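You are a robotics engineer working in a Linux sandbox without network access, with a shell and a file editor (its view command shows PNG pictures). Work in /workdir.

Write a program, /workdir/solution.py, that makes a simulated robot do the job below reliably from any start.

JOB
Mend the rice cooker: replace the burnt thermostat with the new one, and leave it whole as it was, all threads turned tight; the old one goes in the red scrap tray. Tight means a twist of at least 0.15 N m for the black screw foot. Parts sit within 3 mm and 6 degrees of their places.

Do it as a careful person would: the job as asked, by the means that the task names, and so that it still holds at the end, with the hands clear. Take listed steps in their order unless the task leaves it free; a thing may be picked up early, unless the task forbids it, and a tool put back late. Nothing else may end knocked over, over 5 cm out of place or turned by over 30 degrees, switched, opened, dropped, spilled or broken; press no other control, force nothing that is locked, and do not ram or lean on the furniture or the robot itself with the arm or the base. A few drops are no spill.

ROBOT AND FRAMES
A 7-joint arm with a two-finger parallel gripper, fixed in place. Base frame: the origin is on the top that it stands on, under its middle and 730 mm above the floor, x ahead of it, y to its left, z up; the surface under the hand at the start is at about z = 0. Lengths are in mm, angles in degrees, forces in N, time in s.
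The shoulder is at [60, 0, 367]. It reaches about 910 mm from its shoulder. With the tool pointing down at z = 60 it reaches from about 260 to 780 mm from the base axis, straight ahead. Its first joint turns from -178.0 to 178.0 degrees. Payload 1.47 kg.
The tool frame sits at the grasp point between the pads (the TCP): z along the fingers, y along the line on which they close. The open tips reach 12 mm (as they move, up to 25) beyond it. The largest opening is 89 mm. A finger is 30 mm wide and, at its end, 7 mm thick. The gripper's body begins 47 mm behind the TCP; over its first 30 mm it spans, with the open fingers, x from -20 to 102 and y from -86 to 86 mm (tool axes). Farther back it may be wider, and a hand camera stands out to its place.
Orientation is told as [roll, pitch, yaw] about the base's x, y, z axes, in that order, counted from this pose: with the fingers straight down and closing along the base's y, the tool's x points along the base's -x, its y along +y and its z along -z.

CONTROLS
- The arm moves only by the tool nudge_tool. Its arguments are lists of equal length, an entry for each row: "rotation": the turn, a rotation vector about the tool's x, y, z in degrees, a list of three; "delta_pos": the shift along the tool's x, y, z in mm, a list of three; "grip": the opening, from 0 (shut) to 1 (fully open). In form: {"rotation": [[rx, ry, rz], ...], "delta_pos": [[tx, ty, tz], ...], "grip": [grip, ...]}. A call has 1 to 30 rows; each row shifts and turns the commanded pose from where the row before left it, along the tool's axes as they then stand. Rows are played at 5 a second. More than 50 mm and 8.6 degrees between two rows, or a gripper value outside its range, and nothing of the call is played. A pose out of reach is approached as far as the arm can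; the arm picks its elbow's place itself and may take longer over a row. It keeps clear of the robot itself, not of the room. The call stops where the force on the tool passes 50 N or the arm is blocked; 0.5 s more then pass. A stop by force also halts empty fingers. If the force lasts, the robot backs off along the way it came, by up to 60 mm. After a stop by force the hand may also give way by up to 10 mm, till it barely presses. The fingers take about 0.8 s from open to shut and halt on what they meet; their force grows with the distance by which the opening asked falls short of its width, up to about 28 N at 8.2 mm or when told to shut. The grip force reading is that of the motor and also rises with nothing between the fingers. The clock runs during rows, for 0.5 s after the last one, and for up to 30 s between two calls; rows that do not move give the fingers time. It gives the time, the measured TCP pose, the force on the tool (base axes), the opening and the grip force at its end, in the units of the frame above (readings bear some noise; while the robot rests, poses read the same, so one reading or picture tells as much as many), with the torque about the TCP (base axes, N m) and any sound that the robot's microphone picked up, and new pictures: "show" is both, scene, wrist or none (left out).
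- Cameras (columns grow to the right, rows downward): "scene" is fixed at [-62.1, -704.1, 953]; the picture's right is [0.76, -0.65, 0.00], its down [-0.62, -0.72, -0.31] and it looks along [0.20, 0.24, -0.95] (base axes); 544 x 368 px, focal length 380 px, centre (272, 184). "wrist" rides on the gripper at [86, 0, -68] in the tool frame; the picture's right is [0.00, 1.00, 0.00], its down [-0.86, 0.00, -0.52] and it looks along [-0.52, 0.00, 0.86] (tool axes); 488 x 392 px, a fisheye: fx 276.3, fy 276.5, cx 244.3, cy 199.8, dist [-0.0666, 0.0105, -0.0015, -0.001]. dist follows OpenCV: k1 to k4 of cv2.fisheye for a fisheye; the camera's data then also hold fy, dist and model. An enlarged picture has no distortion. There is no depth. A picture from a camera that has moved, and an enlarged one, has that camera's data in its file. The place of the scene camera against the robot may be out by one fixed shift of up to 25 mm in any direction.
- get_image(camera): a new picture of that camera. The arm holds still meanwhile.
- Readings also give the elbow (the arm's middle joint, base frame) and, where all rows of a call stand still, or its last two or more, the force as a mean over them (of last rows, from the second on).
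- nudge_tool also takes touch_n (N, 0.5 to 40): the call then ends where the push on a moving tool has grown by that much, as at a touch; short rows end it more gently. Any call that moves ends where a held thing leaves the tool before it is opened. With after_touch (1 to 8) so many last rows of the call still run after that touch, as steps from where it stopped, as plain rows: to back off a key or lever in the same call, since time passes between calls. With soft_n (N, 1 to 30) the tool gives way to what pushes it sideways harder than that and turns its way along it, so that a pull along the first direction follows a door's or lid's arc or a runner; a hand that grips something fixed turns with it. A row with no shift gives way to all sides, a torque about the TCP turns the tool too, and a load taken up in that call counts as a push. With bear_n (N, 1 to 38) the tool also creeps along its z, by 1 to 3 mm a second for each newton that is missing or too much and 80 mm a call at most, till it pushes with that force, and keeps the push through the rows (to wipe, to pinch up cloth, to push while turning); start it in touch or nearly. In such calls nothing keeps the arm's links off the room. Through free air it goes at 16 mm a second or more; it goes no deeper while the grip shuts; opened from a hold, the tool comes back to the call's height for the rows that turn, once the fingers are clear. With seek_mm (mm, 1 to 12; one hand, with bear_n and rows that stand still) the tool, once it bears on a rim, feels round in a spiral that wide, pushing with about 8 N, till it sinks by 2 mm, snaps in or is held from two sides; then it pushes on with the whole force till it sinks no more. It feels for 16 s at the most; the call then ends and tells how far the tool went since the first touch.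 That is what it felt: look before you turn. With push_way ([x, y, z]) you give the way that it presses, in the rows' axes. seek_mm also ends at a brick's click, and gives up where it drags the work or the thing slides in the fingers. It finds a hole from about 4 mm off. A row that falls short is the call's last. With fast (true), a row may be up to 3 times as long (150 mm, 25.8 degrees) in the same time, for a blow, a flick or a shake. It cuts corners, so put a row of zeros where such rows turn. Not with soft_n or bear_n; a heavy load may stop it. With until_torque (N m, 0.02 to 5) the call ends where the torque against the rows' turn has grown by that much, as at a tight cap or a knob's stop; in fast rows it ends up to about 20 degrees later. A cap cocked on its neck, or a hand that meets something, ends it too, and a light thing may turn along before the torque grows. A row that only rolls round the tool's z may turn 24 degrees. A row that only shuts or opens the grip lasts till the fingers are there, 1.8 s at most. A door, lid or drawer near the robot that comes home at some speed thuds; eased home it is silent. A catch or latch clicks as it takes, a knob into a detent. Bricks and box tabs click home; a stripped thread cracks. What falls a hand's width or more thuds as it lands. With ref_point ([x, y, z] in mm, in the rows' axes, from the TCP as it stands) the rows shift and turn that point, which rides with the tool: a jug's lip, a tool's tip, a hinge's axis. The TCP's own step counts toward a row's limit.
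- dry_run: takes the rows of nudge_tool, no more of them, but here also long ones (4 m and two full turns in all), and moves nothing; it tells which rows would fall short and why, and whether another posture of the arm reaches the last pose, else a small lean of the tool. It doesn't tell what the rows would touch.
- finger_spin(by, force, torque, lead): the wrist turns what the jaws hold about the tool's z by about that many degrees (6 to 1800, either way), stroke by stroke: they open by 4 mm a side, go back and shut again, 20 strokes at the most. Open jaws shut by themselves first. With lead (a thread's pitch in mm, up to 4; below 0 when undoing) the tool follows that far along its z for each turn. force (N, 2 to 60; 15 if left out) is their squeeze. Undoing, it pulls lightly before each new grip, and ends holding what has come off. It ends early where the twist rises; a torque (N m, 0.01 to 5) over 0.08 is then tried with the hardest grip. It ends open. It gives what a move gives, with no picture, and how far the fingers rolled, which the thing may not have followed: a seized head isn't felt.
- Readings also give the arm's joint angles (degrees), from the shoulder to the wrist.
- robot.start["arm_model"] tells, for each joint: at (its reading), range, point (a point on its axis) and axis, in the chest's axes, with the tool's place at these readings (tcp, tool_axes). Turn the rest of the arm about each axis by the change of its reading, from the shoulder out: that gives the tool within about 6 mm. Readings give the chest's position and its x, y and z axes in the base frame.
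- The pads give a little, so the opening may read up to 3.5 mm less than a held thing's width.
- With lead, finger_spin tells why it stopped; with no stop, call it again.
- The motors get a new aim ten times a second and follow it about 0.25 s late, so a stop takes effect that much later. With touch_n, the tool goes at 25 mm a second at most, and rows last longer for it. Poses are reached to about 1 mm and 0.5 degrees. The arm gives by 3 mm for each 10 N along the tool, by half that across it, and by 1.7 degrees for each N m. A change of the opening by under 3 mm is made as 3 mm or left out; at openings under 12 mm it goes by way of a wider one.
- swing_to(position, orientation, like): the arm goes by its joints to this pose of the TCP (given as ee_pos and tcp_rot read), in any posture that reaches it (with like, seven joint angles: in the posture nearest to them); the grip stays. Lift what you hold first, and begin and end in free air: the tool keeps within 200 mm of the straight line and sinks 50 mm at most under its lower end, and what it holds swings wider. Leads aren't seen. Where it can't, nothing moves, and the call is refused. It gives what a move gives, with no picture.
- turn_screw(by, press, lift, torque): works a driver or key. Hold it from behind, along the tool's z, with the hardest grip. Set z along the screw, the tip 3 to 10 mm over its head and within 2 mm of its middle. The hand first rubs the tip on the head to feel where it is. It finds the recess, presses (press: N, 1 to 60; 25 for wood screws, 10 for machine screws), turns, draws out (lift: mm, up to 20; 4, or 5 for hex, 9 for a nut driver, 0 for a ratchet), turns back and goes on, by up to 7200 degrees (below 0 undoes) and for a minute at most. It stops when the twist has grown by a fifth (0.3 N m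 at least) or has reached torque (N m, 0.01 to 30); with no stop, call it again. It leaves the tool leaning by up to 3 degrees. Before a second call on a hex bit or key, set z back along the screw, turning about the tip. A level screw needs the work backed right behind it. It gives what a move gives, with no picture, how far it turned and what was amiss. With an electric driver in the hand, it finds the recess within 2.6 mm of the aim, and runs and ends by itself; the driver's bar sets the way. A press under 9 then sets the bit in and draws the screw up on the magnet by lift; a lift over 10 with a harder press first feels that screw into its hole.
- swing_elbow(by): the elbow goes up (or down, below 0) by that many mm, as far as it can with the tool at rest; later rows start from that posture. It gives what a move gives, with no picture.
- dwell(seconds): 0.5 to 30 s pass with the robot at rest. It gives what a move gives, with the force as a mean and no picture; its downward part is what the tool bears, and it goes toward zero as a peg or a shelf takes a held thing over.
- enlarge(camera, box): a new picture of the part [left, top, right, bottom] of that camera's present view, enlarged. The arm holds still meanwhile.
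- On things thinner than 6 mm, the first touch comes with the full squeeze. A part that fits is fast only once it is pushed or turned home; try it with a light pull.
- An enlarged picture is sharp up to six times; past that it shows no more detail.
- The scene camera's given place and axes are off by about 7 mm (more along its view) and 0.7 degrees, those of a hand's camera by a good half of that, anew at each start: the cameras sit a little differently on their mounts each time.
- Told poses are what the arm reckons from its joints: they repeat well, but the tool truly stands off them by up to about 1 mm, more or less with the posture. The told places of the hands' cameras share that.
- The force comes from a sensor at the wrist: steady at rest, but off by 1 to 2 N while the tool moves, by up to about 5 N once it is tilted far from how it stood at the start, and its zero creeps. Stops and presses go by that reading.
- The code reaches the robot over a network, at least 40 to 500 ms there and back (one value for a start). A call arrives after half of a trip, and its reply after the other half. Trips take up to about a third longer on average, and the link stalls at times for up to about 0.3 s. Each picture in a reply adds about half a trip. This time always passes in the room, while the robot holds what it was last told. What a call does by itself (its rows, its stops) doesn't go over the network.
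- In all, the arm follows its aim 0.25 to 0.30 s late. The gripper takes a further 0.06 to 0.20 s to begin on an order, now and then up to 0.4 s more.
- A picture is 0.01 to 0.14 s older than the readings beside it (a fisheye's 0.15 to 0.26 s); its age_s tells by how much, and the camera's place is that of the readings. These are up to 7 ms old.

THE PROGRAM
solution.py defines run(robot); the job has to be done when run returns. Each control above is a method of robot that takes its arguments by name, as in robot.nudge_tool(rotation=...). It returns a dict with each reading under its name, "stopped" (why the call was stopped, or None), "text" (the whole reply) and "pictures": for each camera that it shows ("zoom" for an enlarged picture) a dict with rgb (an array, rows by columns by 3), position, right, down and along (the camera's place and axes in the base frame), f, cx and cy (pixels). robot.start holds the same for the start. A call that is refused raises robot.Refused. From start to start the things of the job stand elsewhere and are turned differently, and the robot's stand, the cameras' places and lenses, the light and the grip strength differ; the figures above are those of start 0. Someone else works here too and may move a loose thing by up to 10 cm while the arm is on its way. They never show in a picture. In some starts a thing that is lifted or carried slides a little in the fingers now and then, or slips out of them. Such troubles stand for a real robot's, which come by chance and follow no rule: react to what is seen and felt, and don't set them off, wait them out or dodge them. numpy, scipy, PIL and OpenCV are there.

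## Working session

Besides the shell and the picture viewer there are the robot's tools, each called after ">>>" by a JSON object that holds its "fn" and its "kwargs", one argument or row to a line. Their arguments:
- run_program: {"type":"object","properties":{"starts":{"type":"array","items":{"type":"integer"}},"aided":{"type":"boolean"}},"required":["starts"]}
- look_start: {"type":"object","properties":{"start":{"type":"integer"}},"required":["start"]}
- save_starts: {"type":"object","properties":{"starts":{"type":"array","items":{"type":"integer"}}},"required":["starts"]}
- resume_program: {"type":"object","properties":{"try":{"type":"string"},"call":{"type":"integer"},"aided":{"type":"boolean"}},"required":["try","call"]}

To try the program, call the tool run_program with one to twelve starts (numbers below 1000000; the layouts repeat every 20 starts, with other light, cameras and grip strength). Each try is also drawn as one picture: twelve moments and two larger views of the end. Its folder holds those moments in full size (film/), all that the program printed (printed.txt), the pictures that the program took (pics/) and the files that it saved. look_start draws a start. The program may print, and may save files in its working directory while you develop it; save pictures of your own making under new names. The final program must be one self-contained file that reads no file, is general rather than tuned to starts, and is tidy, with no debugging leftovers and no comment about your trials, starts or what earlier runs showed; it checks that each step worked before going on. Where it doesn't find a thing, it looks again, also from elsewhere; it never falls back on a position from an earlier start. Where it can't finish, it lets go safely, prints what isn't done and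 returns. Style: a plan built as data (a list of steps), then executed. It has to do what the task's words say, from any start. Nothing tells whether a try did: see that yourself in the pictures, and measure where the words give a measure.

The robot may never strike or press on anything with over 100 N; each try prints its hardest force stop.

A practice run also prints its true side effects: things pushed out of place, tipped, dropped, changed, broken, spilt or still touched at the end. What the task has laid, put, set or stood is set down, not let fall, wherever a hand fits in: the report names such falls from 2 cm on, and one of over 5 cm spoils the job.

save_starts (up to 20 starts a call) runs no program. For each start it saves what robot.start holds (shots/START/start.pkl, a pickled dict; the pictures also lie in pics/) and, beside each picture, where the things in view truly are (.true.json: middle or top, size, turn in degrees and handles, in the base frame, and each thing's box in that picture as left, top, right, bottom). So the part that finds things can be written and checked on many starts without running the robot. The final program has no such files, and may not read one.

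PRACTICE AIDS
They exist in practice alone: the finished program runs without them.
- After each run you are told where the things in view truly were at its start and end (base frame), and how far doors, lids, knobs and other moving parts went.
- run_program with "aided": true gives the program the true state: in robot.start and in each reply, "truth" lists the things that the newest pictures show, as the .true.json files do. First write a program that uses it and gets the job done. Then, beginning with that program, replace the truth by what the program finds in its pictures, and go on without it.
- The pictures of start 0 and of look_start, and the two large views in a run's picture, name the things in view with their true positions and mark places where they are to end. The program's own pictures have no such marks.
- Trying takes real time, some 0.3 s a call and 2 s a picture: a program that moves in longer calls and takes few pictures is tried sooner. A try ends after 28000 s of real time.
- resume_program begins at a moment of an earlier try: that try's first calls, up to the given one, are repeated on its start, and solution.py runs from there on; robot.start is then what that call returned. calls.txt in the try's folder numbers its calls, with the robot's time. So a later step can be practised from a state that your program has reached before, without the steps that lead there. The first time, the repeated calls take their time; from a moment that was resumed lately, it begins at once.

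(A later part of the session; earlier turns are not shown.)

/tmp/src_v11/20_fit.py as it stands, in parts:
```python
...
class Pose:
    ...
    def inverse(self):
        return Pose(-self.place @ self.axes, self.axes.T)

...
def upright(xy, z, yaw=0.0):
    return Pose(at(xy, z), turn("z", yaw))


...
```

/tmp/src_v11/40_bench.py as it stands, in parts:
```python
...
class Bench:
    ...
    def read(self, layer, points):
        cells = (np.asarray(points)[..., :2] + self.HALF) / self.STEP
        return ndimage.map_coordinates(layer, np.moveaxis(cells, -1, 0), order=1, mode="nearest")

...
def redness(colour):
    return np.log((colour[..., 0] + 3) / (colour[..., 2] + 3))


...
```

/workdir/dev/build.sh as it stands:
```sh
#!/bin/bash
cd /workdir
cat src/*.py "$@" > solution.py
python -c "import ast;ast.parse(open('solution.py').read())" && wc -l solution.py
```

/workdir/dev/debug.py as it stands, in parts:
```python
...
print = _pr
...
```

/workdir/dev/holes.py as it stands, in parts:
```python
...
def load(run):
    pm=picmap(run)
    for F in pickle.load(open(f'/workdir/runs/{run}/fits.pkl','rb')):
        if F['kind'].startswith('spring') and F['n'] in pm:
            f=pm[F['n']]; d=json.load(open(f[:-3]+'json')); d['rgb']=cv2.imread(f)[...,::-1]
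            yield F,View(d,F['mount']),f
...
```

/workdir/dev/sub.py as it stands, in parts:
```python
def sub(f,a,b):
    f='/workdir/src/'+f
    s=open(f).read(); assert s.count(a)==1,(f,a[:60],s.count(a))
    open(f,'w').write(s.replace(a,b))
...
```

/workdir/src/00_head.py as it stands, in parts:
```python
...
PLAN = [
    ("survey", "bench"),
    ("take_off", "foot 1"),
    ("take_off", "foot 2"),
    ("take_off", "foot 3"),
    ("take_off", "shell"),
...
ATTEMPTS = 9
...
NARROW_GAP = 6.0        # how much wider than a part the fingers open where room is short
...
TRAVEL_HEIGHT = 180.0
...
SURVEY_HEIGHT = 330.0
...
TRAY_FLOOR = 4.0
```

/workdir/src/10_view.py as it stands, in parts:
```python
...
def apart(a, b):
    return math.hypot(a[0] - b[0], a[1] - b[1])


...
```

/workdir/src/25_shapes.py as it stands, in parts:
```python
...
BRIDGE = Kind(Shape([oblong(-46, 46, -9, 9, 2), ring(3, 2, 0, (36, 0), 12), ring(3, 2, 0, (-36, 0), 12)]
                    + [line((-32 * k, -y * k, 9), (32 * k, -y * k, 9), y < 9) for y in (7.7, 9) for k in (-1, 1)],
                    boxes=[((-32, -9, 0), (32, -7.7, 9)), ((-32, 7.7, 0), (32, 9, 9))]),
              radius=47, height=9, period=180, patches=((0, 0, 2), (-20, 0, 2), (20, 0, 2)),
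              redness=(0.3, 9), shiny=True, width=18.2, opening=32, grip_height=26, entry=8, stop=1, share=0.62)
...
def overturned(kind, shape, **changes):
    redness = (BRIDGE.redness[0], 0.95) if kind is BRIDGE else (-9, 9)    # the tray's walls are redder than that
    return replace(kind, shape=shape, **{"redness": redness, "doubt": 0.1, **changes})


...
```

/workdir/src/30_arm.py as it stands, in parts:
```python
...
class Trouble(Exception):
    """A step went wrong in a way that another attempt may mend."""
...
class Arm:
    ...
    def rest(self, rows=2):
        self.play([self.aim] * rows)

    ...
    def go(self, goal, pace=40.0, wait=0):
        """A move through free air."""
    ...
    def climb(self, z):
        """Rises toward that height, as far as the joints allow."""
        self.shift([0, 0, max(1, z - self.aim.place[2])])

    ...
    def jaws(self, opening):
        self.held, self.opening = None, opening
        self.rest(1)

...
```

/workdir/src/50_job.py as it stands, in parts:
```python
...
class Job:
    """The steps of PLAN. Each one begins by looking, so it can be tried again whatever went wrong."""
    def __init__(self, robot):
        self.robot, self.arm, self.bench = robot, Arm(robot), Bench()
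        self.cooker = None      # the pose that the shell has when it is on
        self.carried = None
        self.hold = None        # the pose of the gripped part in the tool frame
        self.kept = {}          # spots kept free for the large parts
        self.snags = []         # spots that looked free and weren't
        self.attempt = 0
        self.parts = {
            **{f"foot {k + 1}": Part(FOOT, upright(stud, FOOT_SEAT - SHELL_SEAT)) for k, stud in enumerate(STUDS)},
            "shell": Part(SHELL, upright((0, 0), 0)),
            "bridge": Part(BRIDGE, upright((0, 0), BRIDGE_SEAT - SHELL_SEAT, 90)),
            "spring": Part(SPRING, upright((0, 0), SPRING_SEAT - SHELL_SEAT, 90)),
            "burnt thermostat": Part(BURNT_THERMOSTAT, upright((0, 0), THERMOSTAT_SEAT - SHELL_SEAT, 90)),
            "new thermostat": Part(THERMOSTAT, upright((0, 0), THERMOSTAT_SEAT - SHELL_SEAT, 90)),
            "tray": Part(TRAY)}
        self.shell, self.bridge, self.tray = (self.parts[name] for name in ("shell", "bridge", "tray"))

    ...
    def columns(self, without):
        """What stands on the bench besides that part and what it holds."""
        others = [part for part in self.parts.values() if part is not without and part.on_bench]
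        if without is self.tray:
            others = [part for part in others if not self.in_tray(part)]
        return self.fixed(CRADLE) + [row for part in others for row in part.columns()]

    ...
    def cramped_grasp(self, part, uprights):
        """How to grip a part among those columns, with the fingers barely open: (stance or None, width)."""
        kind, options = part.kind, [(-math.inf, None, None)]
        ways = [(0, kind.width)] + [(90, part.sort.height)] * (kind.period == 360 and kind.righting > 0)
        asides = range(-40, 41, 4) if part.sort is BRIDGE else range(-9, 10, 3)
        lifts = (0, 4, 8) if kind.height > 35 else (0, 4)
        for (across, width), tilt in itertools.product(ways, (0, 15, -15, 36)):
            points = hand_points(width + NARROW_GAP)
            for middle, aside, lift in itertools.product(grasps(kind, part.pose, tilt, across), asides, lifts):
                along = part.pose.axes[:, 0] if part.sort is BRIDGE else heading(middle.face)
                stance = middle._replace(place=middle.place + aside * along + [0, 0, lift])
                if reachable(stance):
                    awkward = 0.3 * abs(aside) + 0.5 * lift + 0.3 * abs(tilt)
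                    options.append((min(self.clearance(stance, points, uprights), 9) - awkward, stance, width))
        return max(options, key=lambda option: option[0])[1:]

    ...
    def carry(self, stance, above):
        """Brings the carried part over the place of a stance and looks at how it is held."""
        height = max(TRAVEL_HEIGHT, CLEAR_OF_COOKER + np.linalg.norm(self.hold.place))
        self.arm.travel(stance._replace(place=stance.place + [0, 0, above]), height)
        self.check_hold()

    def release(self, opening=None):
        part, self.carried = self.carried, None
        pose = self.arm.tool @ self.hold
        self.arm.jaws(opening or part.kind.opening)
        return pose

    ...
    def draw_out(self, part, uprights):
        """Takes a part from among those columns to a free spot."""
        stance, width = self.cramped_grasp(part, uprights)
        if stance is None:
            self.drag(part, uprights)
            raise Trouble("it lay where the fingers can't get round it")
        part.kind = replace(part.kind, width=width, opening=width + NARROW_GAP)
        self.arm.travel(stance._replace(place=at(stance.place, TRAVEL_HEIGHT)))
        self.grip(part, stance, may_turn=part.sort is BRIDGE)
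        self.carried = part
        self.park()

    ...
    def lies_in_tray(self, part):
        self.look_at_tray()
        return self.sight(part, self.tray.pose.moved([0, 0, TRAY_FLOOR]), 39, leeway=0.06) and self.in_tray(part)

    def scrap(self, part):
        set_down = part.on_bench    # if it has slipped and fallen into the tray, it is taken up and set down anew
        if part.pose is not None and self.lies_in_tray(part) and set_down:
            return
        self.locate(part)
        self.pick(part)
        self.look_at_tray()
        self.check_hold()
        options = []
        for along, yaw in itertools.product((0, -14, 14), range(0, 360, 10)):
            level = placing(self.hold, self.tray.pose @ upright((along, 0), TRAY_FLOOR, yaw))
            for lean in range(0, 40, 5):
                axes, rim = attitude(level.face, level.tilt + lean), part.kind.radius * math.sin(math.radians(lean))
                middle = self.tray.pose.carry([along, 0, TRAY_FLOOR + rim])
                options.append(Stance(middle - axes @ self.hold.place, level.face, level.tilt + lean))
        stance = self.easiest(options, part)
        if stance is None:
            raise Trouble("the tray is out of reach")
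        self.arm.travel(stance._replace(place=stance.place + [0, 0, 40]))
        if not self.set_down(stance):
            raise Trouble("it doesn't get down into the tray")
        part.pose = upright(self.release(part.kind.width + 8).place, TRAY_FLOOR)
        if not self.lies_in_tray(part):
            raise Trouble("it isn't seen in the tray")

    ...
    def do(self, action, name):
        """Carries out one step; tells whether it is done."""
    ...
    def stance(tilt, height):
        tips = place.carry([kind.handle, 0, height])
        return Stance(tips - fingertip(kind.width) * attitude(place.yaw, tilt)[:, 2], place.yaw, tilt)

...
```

```bash
cd /workdir && cat > /tmp/e.py <<'EOF'
exec(open('/workdir/dev/sub.py').read())
sub('25_shapes.py','(BRIDGE.redness[0], 0.95)','(BRIDGE.redness[0], 1.15)')
sub('50_job.py','''        self.snags = []         # spots that looked free and weren't
''','''        self.snags = []         # spots that looked free and weren't
        self.tried = []         # cramped grips that have been tried
''')
sub('50_job.py','''                    awkward = 0.3 * abs(aside) + 0.5 * lift + 0.3 * abs(tilt)
''','''                    repeats = sum(old.tilt == tilt and apart(old.place, stance.place) < 6 for old in self.tried)
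                    awkward = 0.3 * abs(aside) + 0.5 * lift + 0.3 * abs(tilt) + 20 * repeats
''')
sub('50_job.py','''        part.kind = replace(part.kind, width=width, opening=width + NARROW_GAP)
''','''        self.tried.append(stance)
        part.kind = replace(part.kind, width=width, opening=width + NARROW_GAP)
''')
EOF
python /tmp/e.py; cat dev/resume.py; n=$(grep -n "clip_on bridge: LET GO" runs/059_start317/log.txt | cut -d: -f1); tail -n +$n runs/059_start317/log.txt | head -8 | cut -c1-150; python -c "
import pickle
for i,s in enumerate(pickle.load(open('runs/059_start317/states.pkl','rb'))): print(i,s['n'],s['step'])"
```

```text
"""resume.py RUN STATE_INDEX BODY_FILE: builds solution.py with a restored job; BODY defines body(job, robot)."""
import sys,pickle,base64,zlib,subprocess
run,k,body=sys.argv[1],int(sys.argv[2]),sys.argv[3]
S=pickle.load(open(f'/workdir/runs/{run}/states.pkl','rb'))
print([(i,s['n'],s['step'][1]) for i,s in enumerate(S)])
blob=base64.b64encode(zlib.compress(pickle.dumps(S[k]))).decode()
open('/tmp/extra.py','w').write(f'''
import base64,zlib
_ST=_pk.loads(zlib.decompress(base64.b64decode("{blob}")))
{open(body).read()}
def run(robot):
    try:
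        job=_restore(robot,_ST)
        body(job,job.robot)
    except Exception:
        print(_tb.format_exc()[-900:])
    _pk.dump(_FITS, open("fits.pkl", "wb"))
''')
subprocess.run(['/workdir/dev/build.sh','dev/debug.py','/tmp/extra.py'])
!! clip_on bridge: LET GO at 1 from the middle, z 157
 > recover []
   #761 nudge n1 t1380 p[265.5 -380.0 156.7] r[0.0 0.1 89.3] F[0.5 0.0 -0.1] Tz0.01 w24.7 g0.1 j3 -27 j7 22   
   #762 nudge n1 t1381 p[265.5 -380.0 156.6] r[0.0 0.1 89.4] F[0.5 -0.1 -0.1] Tz0.0 w34.1 g0.0 j3 -27 j7 22   
   #763 nudge n1 t1382 p[265.2 -379.7 179.0] r[-0.1 0.1 89.3] F[0.5 -0.2 -0.4] Tz0.0 w34.1 g0.0 j3 -28 j7 25   
 > clip_on ['bridge']
 > take_off ['bridge']
   #764 nudge n1 t1383 p[265.0 -379.6 189.5] r[-0.1 0.1 89.3] F[0.4 -0.2 -0.2] Tz0.0 w34.1 g0.0 j3 -28 j7 26   
0 26 ('take_off', 'foot 1')
1 95 ('take_off', 'foot 2')
2 167 ('take_off', 'foot 3')
3 237 ('take_off', 'shell')
4 255 ('take_off', 'bridge')
5 274 ('take_off', 'spring')
6 318 ('scrap', 'burnt thermostat')
7 359 ('put_in', 'new thermostat')
8 427 ('put_in', 'spring')
9 574 ('clip_on', 'bridge')
10 603 ('take_off', 'bridge')
11 621 ('take_off', 'spring')
12 653 ('put_in', 'spring')
13 746 ('clip_on', 'bridge')
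```

```bash
cd /workdir && cat > /tmp/b.py <<'EOF'
def body(job, robot):
    job.bridge.pose = upright(job.cooker.place, TRAVEL_HEIGHT, 0)
    print(job.do("take_off", "bridge"))
    print(job.do("clip_on", "bridge"))
EOF
python dev/resume.py 059_start317 13 /tmp/b.py | tail -1
```

```text
[(0, 26, 'foot 1'), (1, 95, 'foot 2'), (2, 167, 'foot 3'), (3, 237, 'shell'), (4, 255, 'bridge'), (5, 274, 'spring'), (6, 318, 'burnt thermostat'), (7, 359, 'new thermostat'), (8, 427, 'spring'), (9, 574, 'bridge'), (10, 603, 'bridge'), (11, 621, 'spring'), (12, 653, 'spring'), (13, 746, 'bridge')]
```

>>> {"fn": "resume_program", "kwargs": {
  "try": "059_start317",
  "call": 763,
  "aided": true
}}

```text
start 317: the program ran to its end; ended at 1859 s after 175 calls; force stops 0; side effects: cooker burnt was dropped, not set down; picture: runs/060_start317/film.png
truly, at the start (base frame, mm): new thermostat middle [62.0, -666.0, 14.0], turned 174.0 degrees; cream base shell middle [267.0, -380.0, 107.0], turned -90.0 degrees; black screw foot middle [327.0, -380.0, 121.0], turned -90.0 degrees; black screw foot middle [237.0, -432.0, 121.0], turned -90.0 degrees; black screw foot middle [237.0, -328.0, 121.0], turned -90.0 degrees; scrap tray top [355.0, -536.0, 4.0], turned 36.0 degrees; short white header middle [197.0, -102.0, 18.0], turned -90.0 degrees; green round capacitor middle [251.0, -102.0, 25.0], turned 90.0 degrees; black round capacitor middle [197.0, -34.0, 22.0], turned 0.0 degrees
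truly, at the end (base frame, mm): new thermostat middle [267.0, -381.0, 78.0], turned -160.0 degrees; coil spring middle [266.0, -381.0, 92.0], turned -43.0 degrees; cream base shell middle [46.0, -411.0, 19.0], turned -140.0 degrees; metal bridge middle [267.0, -380.0, 103.0], turned -90.0 degrees; black screw foot middle [97.0, -271.0, 10.0], turned 121.0 degrees; black screw foot middle [387.0, -230.0, 10.0], turned 38.0 degrees; black screw foot middle [66.0, -561.0, 10.0], turned 64.0 degrees; burnt thermostat middle [323.0, -541.0, 24.0], turned -70.0 degrees; scrap tray top [357.0, -536.0, 4.0], turned 37.0 degrees; red scrap tray middle [357.0, -536.0, 13.0], turned 37.0 degrees; green round capacitor middle [251.0, -102.0, 25.0], turned 90.0 degrees; rice cooker leaflet middle [566.0, -479.0, 133.0], turned -86.0 degrees; large brown capacitor middle [305.0, -34.0, 32.0], turned 0.0 degrees; small teal transformer middle [251.0, -34.0, 22.0], turned -90.0 degrees; black round capacitor middle [197.0, -34.0, 22.0], turned 0.0 degrees; finned heat sink middle [414.0, -34.0, 28.0], turned -90.0 degrees
take_off bridge: the fingers met something on the way down
take_off bridge: the fingers didn't close on it
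take_off bridge: the fingers met something on the way down
take_off bridge: the fingers met something on the way down
take_off bridge: the fingers met something on the way down
True
True
```

```bash
cd /workdir && dev/build.sh && rm -rf /tmp/src_v12 && cp -r src /tmp/src_v12 && cp solution.py /tmp/solution_v12.py && awk 'length>120' solution.py; python - <<'EOF'
import ast,re,collections
s=open('/workdir/solution.py').read()
t=ast.parse(s)
names=[]
for n in ast.walk(t):
    if isinstance(n,(ast.FunctionDef,ast.ClassDef)): names.append(n.name)
for n in t.body:
    if isinstance(n,ast.Assign):
        for x in ast.walk(n.targets[0]):
            if isinstance(x,ast.Name): names.append(x.id)
    if isinstance(n,(ast.Import,ast.ImportFrom)):
        names+= [a.asname or a.name for a in n.names]
print("used once:",[n for n in set(names) if len(re.findall(r'\b'+n+r'\b',s))<2])
EOF
grep -n -i -E "truth|open\(|pickle|debug|TODO|start [0-9]|trial" solution.py; sed -n 70,82p solution.py; python -m pyflakes solution.py 2>&1 | head
```

```text
1919 solution.py
used once: ['__matmul__']
380:        trial = apply(x)
381:        return np.concatenate([((view.project(trial.carry(points)) - found) * normal).sum(1) / view.slack(trial.place)
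FOOT_SEAT = 112.0
STUD_CIRCLE = 60.0
CLEAR_OF_COOKER = 150.0
THREAD_PITCH = 1.0
SEATING_PLAY = 1.8
TIGHT = 0.27            # N m
TRAY_FLOOR = 4.0


# ---------------------------------------------------------------- geometry


def turn(axis, degrees):
python3.13: No module named pyflakes
```

>>> {"fn": "run_program", "kwargs": {
  "starts": [247,248,249,250,251,252,253,254,255,256,257,258]
}}

```text
start 247: the program ran to its end; ended at 1321 s after 680 calls; force stops 0; side effects: none; picture: runs/061_start247/film.png
truly, at the start (base frame, mm): new thermostat middle [271.0, -550.0, 14.0], turned -48.0 degrees; cream base shell middle [217.0, -380.0, 107.0], turned -90.0 degrees; metal bridge middle [217.0, -380.0, 103.0], turned -90.0 degrees; black screw foot middle [277.0, -380.0, 121.0], turned -90.0 degrees; black screw foot middle [187.0, -432.0, 121.0], turned -90.0 degrees; black screw foot middle [187.0, -328.0, 121.0], turned -90.0 degrees; scrap tray top [104.0, -657.0, 4.0], turned 13.0 degrees; rice cooker leaflet middle [447.0, -578.0, 133.0], turned -92.0 degrees; large yellow transformer middle [363.0, -102.0, 27.0], turned 90.0 degrees; black round capacitor middle [309.0, -102.0, 22.0], turned -90.0 degrees; finned heat sink middle [364.0, -34.0, 28.0], turned -90.0 degrees; green round capacitor middle [201.0, -102.0, 25.0], turned 90.0 degrees; yellow block capacitor middle [309.0, -34.0, 22.0], turned 0.0 degrees; large brown capacitor middle [255.0, -34.0, 32.0], turned 0.0 degrees; short white header middle [147.0, -102.0, 18.0], turned -90.0 degrees
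truly, at the end (base frame, mm): cream base shell middle [217.0, -381.0, 107.0], turned -90.0 degrees; black screw foot middle [277.0, -380.0, 122.0], turned 30.0 degrees; black screw foot middle [187.0, -432.0, 122.0], turned -143.0 degrees; black screw foot middle [187.0, -328.0, 122.0], turned -121.0 degrees; burnt thermostat middle [104.0, -657.0, 18.0], turned -76.0 degrees; scrap tray top [104.0, -657.0, 4.0], turned 13.0 degrees; red scrap tray middle [104.0, -657.0, 13.0], turned 13.0 degrees; rice cooker leaflet middle [447.0, -578.0, 133.0], turned -92.0 degrees
clip_on bridge: it slipped out of the fingers
The rice cooker is mended.

start 248: the program ran to its end; ended at 1047 s after 660 calls; force stops 0; side effects: cooker burnt was dropped, not set down; picture: runs/061_start248/film.png
truly, at the start (base frame, mm): new thermostat middle [282.0, -475.0, 14.0], turned 19.0 degrees; cream base shell middle [217.0, -280.0, 107.0], turned -90.0 degrees; black screw foot middle [277.0, -280.0, 121.0], turned -90.0 degrees; black screw foot middle [187.0, -332.0, 121.0], turned -90.0 degrees; black screw foot middle [187.0, -228.0, 121.0], turned -90.0 degrees; scrap tray top [91.0, -484.0, 4.0], turned -93.0 degrees; red scrap tray middle [91.0, -484.0, 13.0], turned -93.0 degrees; rice cooker leaflet middle [475.0, -342.0, 133.0], turned -103.0 degrees
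truly, at the end (base frame, mm): cream base shell middle [217.0, -280.0, 107.0], turned -90.0 degrees; black screw foot middle [277.0, -280.0, 122.0], turned -135.0 degrees; black screw foot middle [187.0, -332.0, 122.0], turned 87.0 degrees; black screw foot middle [187.0, -228.0, 122.0], turned -95.0 degrees; burnt thermostat middle [98.0, -511.0, 18.0], turned -19.0 degrees; scrap tray top [93.0, -486.0, 4.0], turned -94.0 degrees; red scrap tray middle [93.0, -486.0, 13.0], turned -94.0 degrees; rice cooker leaflet middle [475.0, -342.0, 133.0], turned -103.0 degrees
take_off bridge: it slipped out of the fingers
scrap burnt thermostat: it slipped out of the fingers
scrap burnt thermostat: the fingers met something on the way down
The rice cooker is mended.

start 249: the program ran to its end; ended at 947 s after 623 calls; force stops 0; side effects: none; picture: runs/061_start249/film.png
truly, at the start (base frame, mm): new thermostat middle [112.0, -662.0, 14.0], turned 66.0 degrees; cream base shell middle [267.0, -330.0, 107.0], turned -90.0 degrees; black screw foot middle [327.0, -330.0, 121.0], turned -90.0 degrees; black screw foot middle [237.0, -382.0, 121.0], turned -90.0 degrees; black screw foot middle [237.0, -278.0, 121.0], turned -90.0 degrees; scrap tray top [166.0, -512.0, 4.0], turned -42.0 degrees; red scrap tray middle [166.0, -512.0, 13.0], turned -42.0 degrees; rice cooker leaflet middle [535.0, -459.0, 133.0], turned -86.0 degrees
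truly, at the end (base frame, mm): cream base shell middle [267.0, -330.0, 107.0], turned -90.0 degrees; metal bridge middle [267.0, -330.0, 103.0], turned -90.0 degrees; black screw foot middle [327.0, -330.0, 122.0], turned 91.0 degrees; black screw foot middle [237.0, -382.0, 122.0], turned -44.0 degrees; black screw foot middle [237.0, -278.0, 122.0], turned -170.0 degrees; burnt thermostat middle [173.0, -517.0, 18.0], turned -131.0 degrees; scrap tray top [166.0, -512.0, 4.0], turned -42.0 degrees; red scrap tray middle [166.0, -512.0, 13.0], turned -42.0 degrees
The rice cooker is mended.

start 250: the program ran to its end; ended at 1009 s after 648 calls; force stops 0; side effects: none; picture: runs/061_start250/film.png
truly, at the start (base frame, mm): new thermostat middle [683.0, 102.0, 14.0], turned 88.0 degrees; cream base shell middle [480.0, 217.0, 107.0], turned 0.0 degrees; black screw foot middle [480.0, 277.0, 121.0], turned 0.0 degrees; black screw foot middle [532.0, 187.0, 121.0], turned 0.0 degrees; black screw foot middle [428.0, 187.0, 121.0], turned 0.0 degrees; scrap tray top [677.0, 227.0, 4.0], turned 41.0 degrees; short white header middle [202.0, 147.0, 18.0], turned 0.0 degrees; green round capacitor middle [202.0, 201.0, 25.0], turned 180.0 degrees
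truly, at the end (base frame, mm): cream base shell middle [480.0, 218.0, 107.0], turned 0.0 degrees; black screw foot middle [480.0, 277.0, 122.0], turned -130.0 degrees; black screw foot middle [532.0, 187.0, 122.0], turned -174.0 degrees; black screw foot middle [428.0, 187.0, 122.0], turned 156.0 degrees; burnt thermostat middle [676.0, 228.0, 18.0], turned -48.0 degrees; scrap tray top [677.0, 227.0, 4.0], turned 41.0 degrees; red scrap tray middle [677.0, 227.0, 13.0], turned 41.0 degrees; rice cooker leaflet middle [630.0, 428.0, 133.0], turned -3.0 degrees
The rice cooker is mended.

start 251: the program ran to its end; ended at 1010 s after 653 calls; force stops 0; side effects: none; picture: runs/061_start251/film.png
truly, at the start (base frame, mm): new thermostat middle [382.0, 35.0, 14.0], turned 142.0 degrees; cream base shell middle [592.0, 214.0, 107.0], turned -135.0 degrees; black screw foot middle [634.0, 172.0, 121.0], turned -135.0 degrees; black screw foot middle [534.0, 199.0, 121.0], turned -135.0 degrees; black screw foot middle [607.0, 272.0, 121.0], turned -135.0 degrees; scrap tray top [561.0, 40.0, 4.0], turned 130.0 degrees; red scrap tray middle [561.0, 40.0, 13.0], turned 130.0 degrees; rice cooker leaflet middle [709.0, -72.0, 133.0], turned -132.0 degrees
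truly, at the end (base frame, mm): cream base shell middle [592.0, 215.0, 107.0], turned -135.0 degrees; metal bridge middle [592.0, 214.0, 103.0], turned -135.0 degrees; black screw foot middle [634.0, 172.0, 122.0], turned 132.0 degrees; black screw foot middle [534.0, 199.0, 122.0], turned 94.0 degrees; black screw foot middle [607.0, 272.0, 121.0], turned 102.0 degrees; burnt thermostat middle [562.0, 42.0, 18.0], turned 40.0 degrees; scrap tray top [561.0, 40.0, 4.0], turned 130.0 degrees; rice cooker leaflet middle [709.0, -72.0, 133.0], turned -132.0 degrees; red scrap tray middle [561.0, 40.0, 13.0], turned 130.0 degrees
The rice cooker is mended.

start 252: the program ran to its end; ended at 985 s after 622 calls; force stops 0; side effects: none; picture: runs/061_start252/film.png
truly, at the start (base frame, mm): new thermostat middle [461.0, -186.0, 14.0], turned -60.0 degrees; cream base shell middle [351.0, -44.0, 107.0], turned -45.0 degrees; metal bridge middle [351.0, -44.0, 103.0], turned -45.0 degrees; black screw foot middle [394.0, -2.0, 121.0], turned -45.0 degrees; black screw foot middle [367.0, -102.0, 121.0], turned -45.0 degrees; black screw foot middle [293.0, -29.0, 121.0], turned -45.0 degrees; scrap tray top [397.0, -306.0, 4.0], turned -46.0 degrees; rice cooker leaflet middle [565.0, 95.0, 133.0], turned -38.0 degrees; large yellow transformer middle [258.0, 255.0, 27.0], turned 135.0 degrees; black round capacitor middle [220.0, 217.0, 22.0], turned -45.0 degrees; green round capacitor middle [144.0, 141.0, 25.0], turned 135.0 degrees
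truly, at the end (base frame, mm): cream base shell middle [352.0, -44.0, 107.0], turned -45.0 degrees; black screw foot middle [367.0, -102.0, 122.0], turned 109.0 degrees; black screw foot middle [293.0, -29.0, 122.0], turned -95.0 degrees; burnt thermostat middle [397.0, -306.0, 18.0], turned -136.0 degrees; scrap tray top [397.0, -306.0, 4.0], turned -46.0 degrees; red scrap tray middle [397.0, -306.0, 13.0], turned -46.0 degrees
The rice cooker is mended.

start 253: the program ran to its end; ended at 1131 s after 693 calls; force stops 0; side effects: none; picture: runs/061_start253/film.png
truly, at the start (base frame, mm): new thermostat middle [601.0, 93.0, 14.0], turned 26.0 degrees; cream base shell middle [530.0, 267.0, 107.0], turned 0.0 degrees; black screw foot middle [530.0, 327.0, 121.0], turned 0.0 degrees; black screw foot middle [582.0, 237.0, 121.0], turned 0.0 degrees; black screw foot middle [478.0, 237.0, 121.0], turned 0.0 degrees; scrap tray top [718.0, 102.0, 4.0], turned 23.0 degrees; finned heat sink middle [184.0, 414.0, 28.0], turned 0.0 degrees; large yellow transformer middle [252.0, 413.0, 27.0], turned 180.0 degrees; black round capacitor middle [252.0, 359.0, 22.0], turned 0.0 degrees; yellow block capacitor middle [184.0, 359.0, 22.0], turned 90.0 degrees; large brown capacitor middle [184.0, 305.0, 32.0], turned 90.0 degrees; green round capacitor middle [252.0, 251.0, 25.0], turned 180.0 degrees; small teal transformer middle [184.0, 251.0, 22.0], turned 0.0 degrees; black round capacitor middle [184.0, 197.0, 22.0], turned 90.0 degrees; short white header middle [252.0, 197.0, 18.0], turned 0.0 degrees; power board leaflet middle [-85.0, 554.0, 133.0], turned 0.0 degrees
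truly, at the end (base frame, mm): new thermostat middle [530.0, 267.0, 78.0], turned -1.0 degrees; cream base shell middle [530.0, 267.0, 107.0], turned 0.0 degrees; metal bridge middle [530.0, 267.0, 103.0], turned 0.0 degrees; black screw foot middle [530.0, 327.0, 122.0], turned -1.0 degrees; black screw foot middle [582.0, 237.0, 122.0], turned -138.0 degrees; black screw foot middle [478.0, 237.0, 122.0], turned -118.0 degrees; burnt thermostat middle [717.0, 106.0, 18.0], turned -67.0 degrees; scrap tray top [718.0, 102.0, 4.0], turned 23.0 degrees; red scrap tray middle [718.0, 102.0, 13.0], turned 23.0 degrees
put_in spring: the fingers didn't close on it
The rice cooker is mended.

start 254: the program ran to its end; ended at 1198 s after 713 calls; force stops 0; side effects: none; picture: runs/061_start254/film.png
truly, at the start (base frame, mm): new thermostat middle [78.0, -542.0, 14.0], turned -18.0 degrees; cream base shell middle [267.0, -380.0, 107.0], turned -90.0 degrees; black screw foot middle [327.0, -380.0, 121.0], turned -90.0 degrees; black screw foot middle [237.0, -432.0, 121.0], turned -90.0 degrees; black screw foot middle [237.0, -328.0, 121.0], turned -90.0 degrees; scrap tray top [247.0, -567.0, 4.0], turned -129.0 degrees; rice cooker leaflet middle [504.0, -524.0, 133.0], turned -93.0 degrees; black round capacitor middle [359.0, -102.0, 22.0], turned -90.0 degrees; green round capacitor middle [251.0, -102.0, 25.0], turned 90.0 degrees; large yellow transformer middle [413.0, -102.0, 27.0], turned 90.0 degrees; short white header middle [197.0, -102.0, 18.0], turned -90.0 degrees; red scrap tray middle [247.0, -567.0, 13.0], turned -129.0 degrees; large brown capacitor middle [305.0, -34.0, 32.0], turned 0.0 degrees
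truly, at the end (base frame, mm): cream base shell middle [267.0, -381.0, 107.0], turned -90.0 degrees; black screw foot middle [327.0, -380.0, 122.0], turned -13.0 degrees; black screw foot middle [237.0, -432.0, 121.0], turned -26.0 degrees; black screw foot middle [237.0, -328.0, 122.0], turned 62.0 degrees; burnt thermostat middle [246.0, -566.0, 18.0], turned -39.0 degrees; scrap tray top [247.0, -567.0, 4.0], turned -129.0 degrees; red scrap tray middle [247.0, -567.0, 13.0], turned -129.0 degrees; rice cooker leaflet middle [504.0, -524.0, 133.0], turned -93.0 degrees
put_in new thermostat: it slipped out of the fingers
The rice cooker is mended.

start 255: the program ran to its end; ended at 1268 s after 647 calls; force stops 0; side effects: none; picture: runs/061_start255/film.png
truly, at the start (base frame, mm): new thermostat middle [631.0, 147.0, 14.0], turned 47.0 degrees; cream base shell middle [430.0, 267.0, 107.0], turned 0.0 degrees; black screw foot middle [430.0, 327.0, 121.0], turned 0.0 degrees; black screw foot middle [482.0, 237.0, 121.0], turned 0.0 degrees; black screw foot middle [378.0, 237.0, 121.0], turned 0.0 degrees; scrap tray top [686.0, 291.0, 4.0], turned 179.0 degrees; green round capacitor middle [152.0, 251.0, 25.0], turned 180.0 degrees; black round capacitor middle [152.0, 359.0, 22.0], turned 0.0 degrees; short white header middle [152.0, 197.0, 18.0], turned 0.0 degrees; large brown capacitor middle [84.0, 305.0, 32.0], turned 90.0 degrees; large yellow transformer middle [152.0, 413.0, 27.0], turned 180.0 degrees; small teal transformer middle [84.0, 251.0, 22.0], turned 0.0 degrees; yellow block capacitor middle [84.0, 359.0, 22.0], turned 90.0 degrees; finned heat sink middle [84.0, 414.0, 28.0], turned 0.0 degrees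; rice cooker leaflet middle [489.0, 488.0, 133.0], turned -1.0 degrees
truly, at the end (base frame, mm): cream base shell middle [430.0, 266.0, 107.0], turned 0.0 degrees; black screw foot middle [430.0, 327.0, 122.0], turned 5.0 degrees; black screw foot middle [482.0, 237.0, 122.0], turned 31.0 degrees; black screw foot middle [378.0, 237.0, 122.0], turned 174.0 degrees; burnt thermostat middle [686.0, 291.0, 18.0], turned -91.0 degrees; scrap tray top [686.0, 291.0, 4.0], turned 179.0 degrees; red scrap tray middle [686.0, 291.0, 13.0], turned 179.0 degrees; rice cooker leaflet middle [489.0, 488.0, 133.0], turned -1.0 degrees
The rice cooker is mended.

start 256: the program ran to its end; ended at 1074 s after 619 calls; force stops 0; side effects: none; picture: runs/061_start256/film.png
truly, at the start (base frame, mm): new thermostat middle [113.0, -548.0, 14.0], turned 82.0 degrees; cream base shell middle [217.0, -280.0, 107.0], turned -90.0 degrees; black screw foot middle [277.0, -280.0, 121.0], turned -90.0 degrees; black screw foot middle [187.0, -332.0, 121.0], turned -90.0 degrees; black screw foot middle [187.0, -228.0, 121.0], turned -90.0 degrees; scrap tray top [232.0, -457.0, 4.0], turned -176.0 degrees; red scrap tray middle [232.0, -457.0, 13.0], turned -176.0 degrees
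truly, at the end (base frame, mm): cream base shell middle [217.0, -281.0, 107.0], turned -90.0 degrees; black screw foot middle [277.0, -280.0, 122.0], turned 22.0 degrees; black screw foot middle [187.0, -332.0, 121.0], turned 77.0 degrees; black screw foot middle [187.0, -228.0, 122.0], turned -142.0 degrees; burnt thermostat middle [232.0, -456.0, 18.0], turned -85.0 degrees; scrap tray top [232.0, -457.0, 4.0], turned -176.0 degrees; red scrap tray middle [232.0, -457.0, 13.0], turned -176.0 degrees; rice cooker leaflet middle [525.0, -413.0, 133.0], turned -89.0 degrees
The rice cooker is mended.

start 257: the program ran to its end; ended at 1124 s after 637 calls; force stops 0; side effects: none; picture: runs/061_start257/film.png
truly, at the start (base frame, mm): new thermostat middle [62.0, -666.0, 14.0], turned 174.0 degrees; cream base shell middle [267.0, -380.0, 107.0], turned -90.0 degrees; black screw foot middle [327.0, -380.0, 121.0], turned -90.0 degrees; black screw foot middle [237.0, -432.0, 121.0], turned -90.0 degrees; black screw foot middle [237.0, -328.0, 121.0], turned -90.0 degrees; scrap tray top [355.0, -536.0, 4.0], turned 36.0 degrees; green round capacitor middle [251.0, -102.0, 25.0], turned 90.0 degrees; short white header middle [197.0, -102.0, 18.0], turned -90.0 degrees; black round capacitor middle [359.0, -102.0, 22.0], turned -90.0 degrees; large yellow transformer middle [413.0, -102.0, 27.0], turned 90.0 degrees; large brown capacitor middle [305.0, -34.0, 32.0], turned 0.0 degrees; small teal transformer middle [251.0, -34.0, 22.0], turned -90.0 degrees; black round capacitor middle [197.0, -34.0, 22.0], turned 0.0 degrees; yellow block capacitor middle [359.0, -34.0, 22.0], turned 0.0 degrees; red scrap tray middle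 [355.0, -536.0, 13.0], turned 36.0 degrees; rice cooker leaflet middle [566.0, -479.0, 133.0], turned -86.0 degrees
truly, at the end (base frame, mm): cream base shell middle [267.0, -381.0, 107.0], turned -90.0 degrees; black screw foot middle [327.0, -380.0, 122.0], turned 80.0 degrees; black screw foot middle [237.0, -432.0, 122.0], turned -55.0 degrees; black screw foot middle [237.0, -328.0, 122.0], turned 50.0 degrees; burnt thermostat middle [354.0, -535.0, 18.0], turned -54.0 degrees; scrap tray top [355.0, -536.0, 4.0], turned 36.0 degrees; red scrap tray middle [355.0, -536.0, 13.0], turned 36.0 degrees; rice cooker leaflet middle [566.0, -479.0, 133.0], turned -86.0 degrees
The rice cooker is mended.

start 258: the program ran to its end; ended at 1080 s after 633 calls; force stops 0; side effects: none; picture: runs/061_start258/film.png
truly, at the start (base frame, mm): new thermostat middle [64.0, -416.0, 14.0], turned -151.0 degrees; cream base shell middle [267.0, -230.0, 107.0], turned -90.0 degrees; black screw foot middle [327.0, -230.0, 121.0], turned -90.0 degrees; black screw foot middle [237.0, -178.0, 121.0], turned -90.0 degrees; scrap tray top [238.0, -541.0, 4.0], turned -20.0 degrees; red scrap tray middle [238.0, -541.0, 13.0], turned -20.0 degrees
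truly, at the end (base frame, mm): cream base shell middle [266.0, -231.0, 107.0], turned -90.0 degrees; black screw foot middle [327.0, -230.0, 122.0], turned -180.0 degrees; black screw foot middle [237.0, -282.0, 122.0], turned 90.0 degrees; black screw foot middle [237.0, -178.0, 122.0], turned 112.0 degrees; burnt thermostat middle [238.0, -540.0, 18.0], turned -110.0 degrees; scrap tray top [238.0, -541.0, 4.0], turned -20.0 degrees; red scrap tray middle [238.0, -541.0, 13.0], turned -20.0 degrees; rice cooker leaflet middle [530.0, -401.0, 133.0], turned -102.0 degrees
The rice cooker is mended.
```

```bash
cd /workdir && ls runs/061_start248 && ls runs/061_start248/pics | wc -l && grep -n -i -E "left the tool|leaves|slip|thud" runs/061_start248/calls.txt | cut -c1-220 | head; sed -n 1,3p runs/061_start248/calls.txt | cut -c1-300
```

```text
calls.txt
film
film.png
pics
printed.txt
solution.py
212
1 1.6 s nudge_tool
2 3.3 s nudge_tool
3 3.4 s get_image
```

View /workdir/runs/061_start248/film.png

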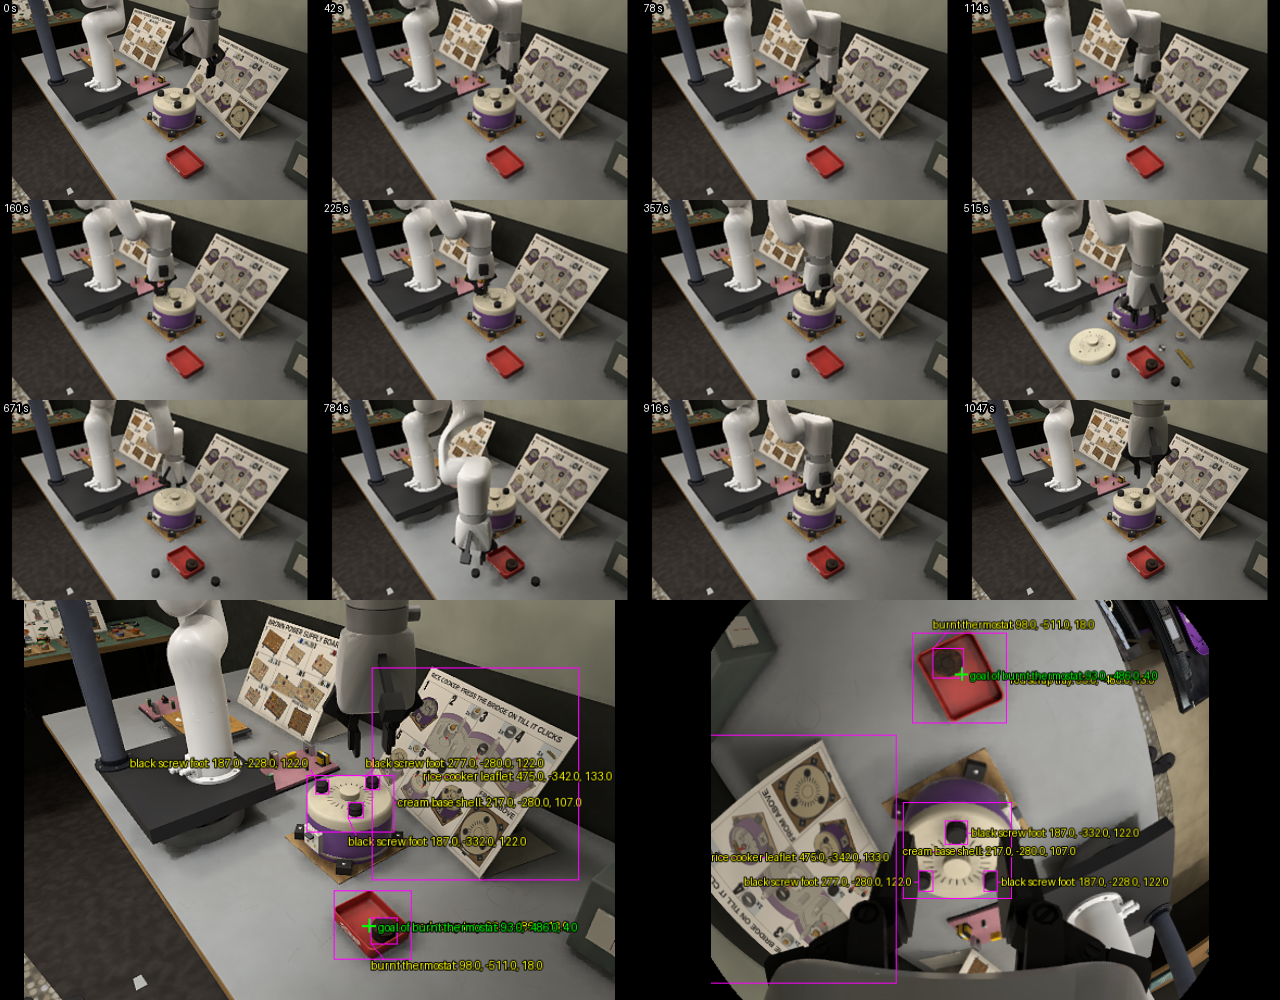

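```bash
cd /workdir && cat > /tmp/e.py <<'EOF'
exec(open('/workdir/dev/sub.py').read())
sub('50_job.py','''        set_down = part.on_bench    # if it has slipped and fallen into the tray, it is taken up and set down anew
        if part.pose is not None and self.lies_in_tray(part) and set_down:
            return
''','''        """Sets a part down in the tray. One that has slipped and fallen in is taken out first, if it can be."""
        if part.pose is not None and self.lies_in_tray(part):
            if self.scrapped or self.attempt == ATTEMPTS - 1:
                return
            self.draw_out(part, self.columns(part))
        self.scrapped = False
''')
sub('50_job.py','''        part.pose = upright(self.release(part.kind.width + 8).place, TRAY_FLOOR)
''','''        part.pose = upright(self.release(part.kind.width + 8).place, TRAY_FLOOR)
        self.scrapped = True
''')
sub('50_job.py','''        self.attempt = 0
''','''        self.scrapped = False   # whether the hand has set the burnt thermostat down in the tray
        self.attempt = 0
''')
EOF
python /tmp/e.py; cat > dev/stress_tray.py <<'EOF'


# ======== practice only: lets the burnt thermostat go over the tray
import random as _rnd
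def _run0(robot):
    job = Job(robot)
    _rnd.seed(int(np.asarray(robot.start["pictures"]["wrist"]["rgb"]).sum()))
    for action, name in PLAN[:7]:
        if not job.do(action, name):
            print("FAILED", action, name); return
    part = job.parts["burnt thermostat"]
    todo = [0]
    ch0 = Job.check_hold
    def ch(self):
        if todo[0] and self.carried is part:
            todo[0] = 0
            arm = self.arm
            to = self.tray.pose.carry([_rnd.uniform(-32, 32), _rnd.uniform(-20, 20), _rnd.choice((70, 186))])
            arm.go(arm.stance._replace(place=to), wait=2)
            arm.jaws(47); arm.rest(6)
            raise Trouble(f"LET GO at {self.tray.pose.inverse().carry(to).round()}")
        return ch0(self)
    Job.check_hold = ch
    for k in range(4):
        todo[0], job.scrapped = 1, False
        ok = job.do("scrap", "burnt thermostat")
        print("ROUND", k, ok, job.scrapped, job.attempt)
        if not (ok and job.scrapped):
            break
    job.arm.climb(SURVEY_HEIGHT)
EOF
dev/build.sh dev/debug.py dev/stress_tray.py
```

```text
2113 solution.py
```

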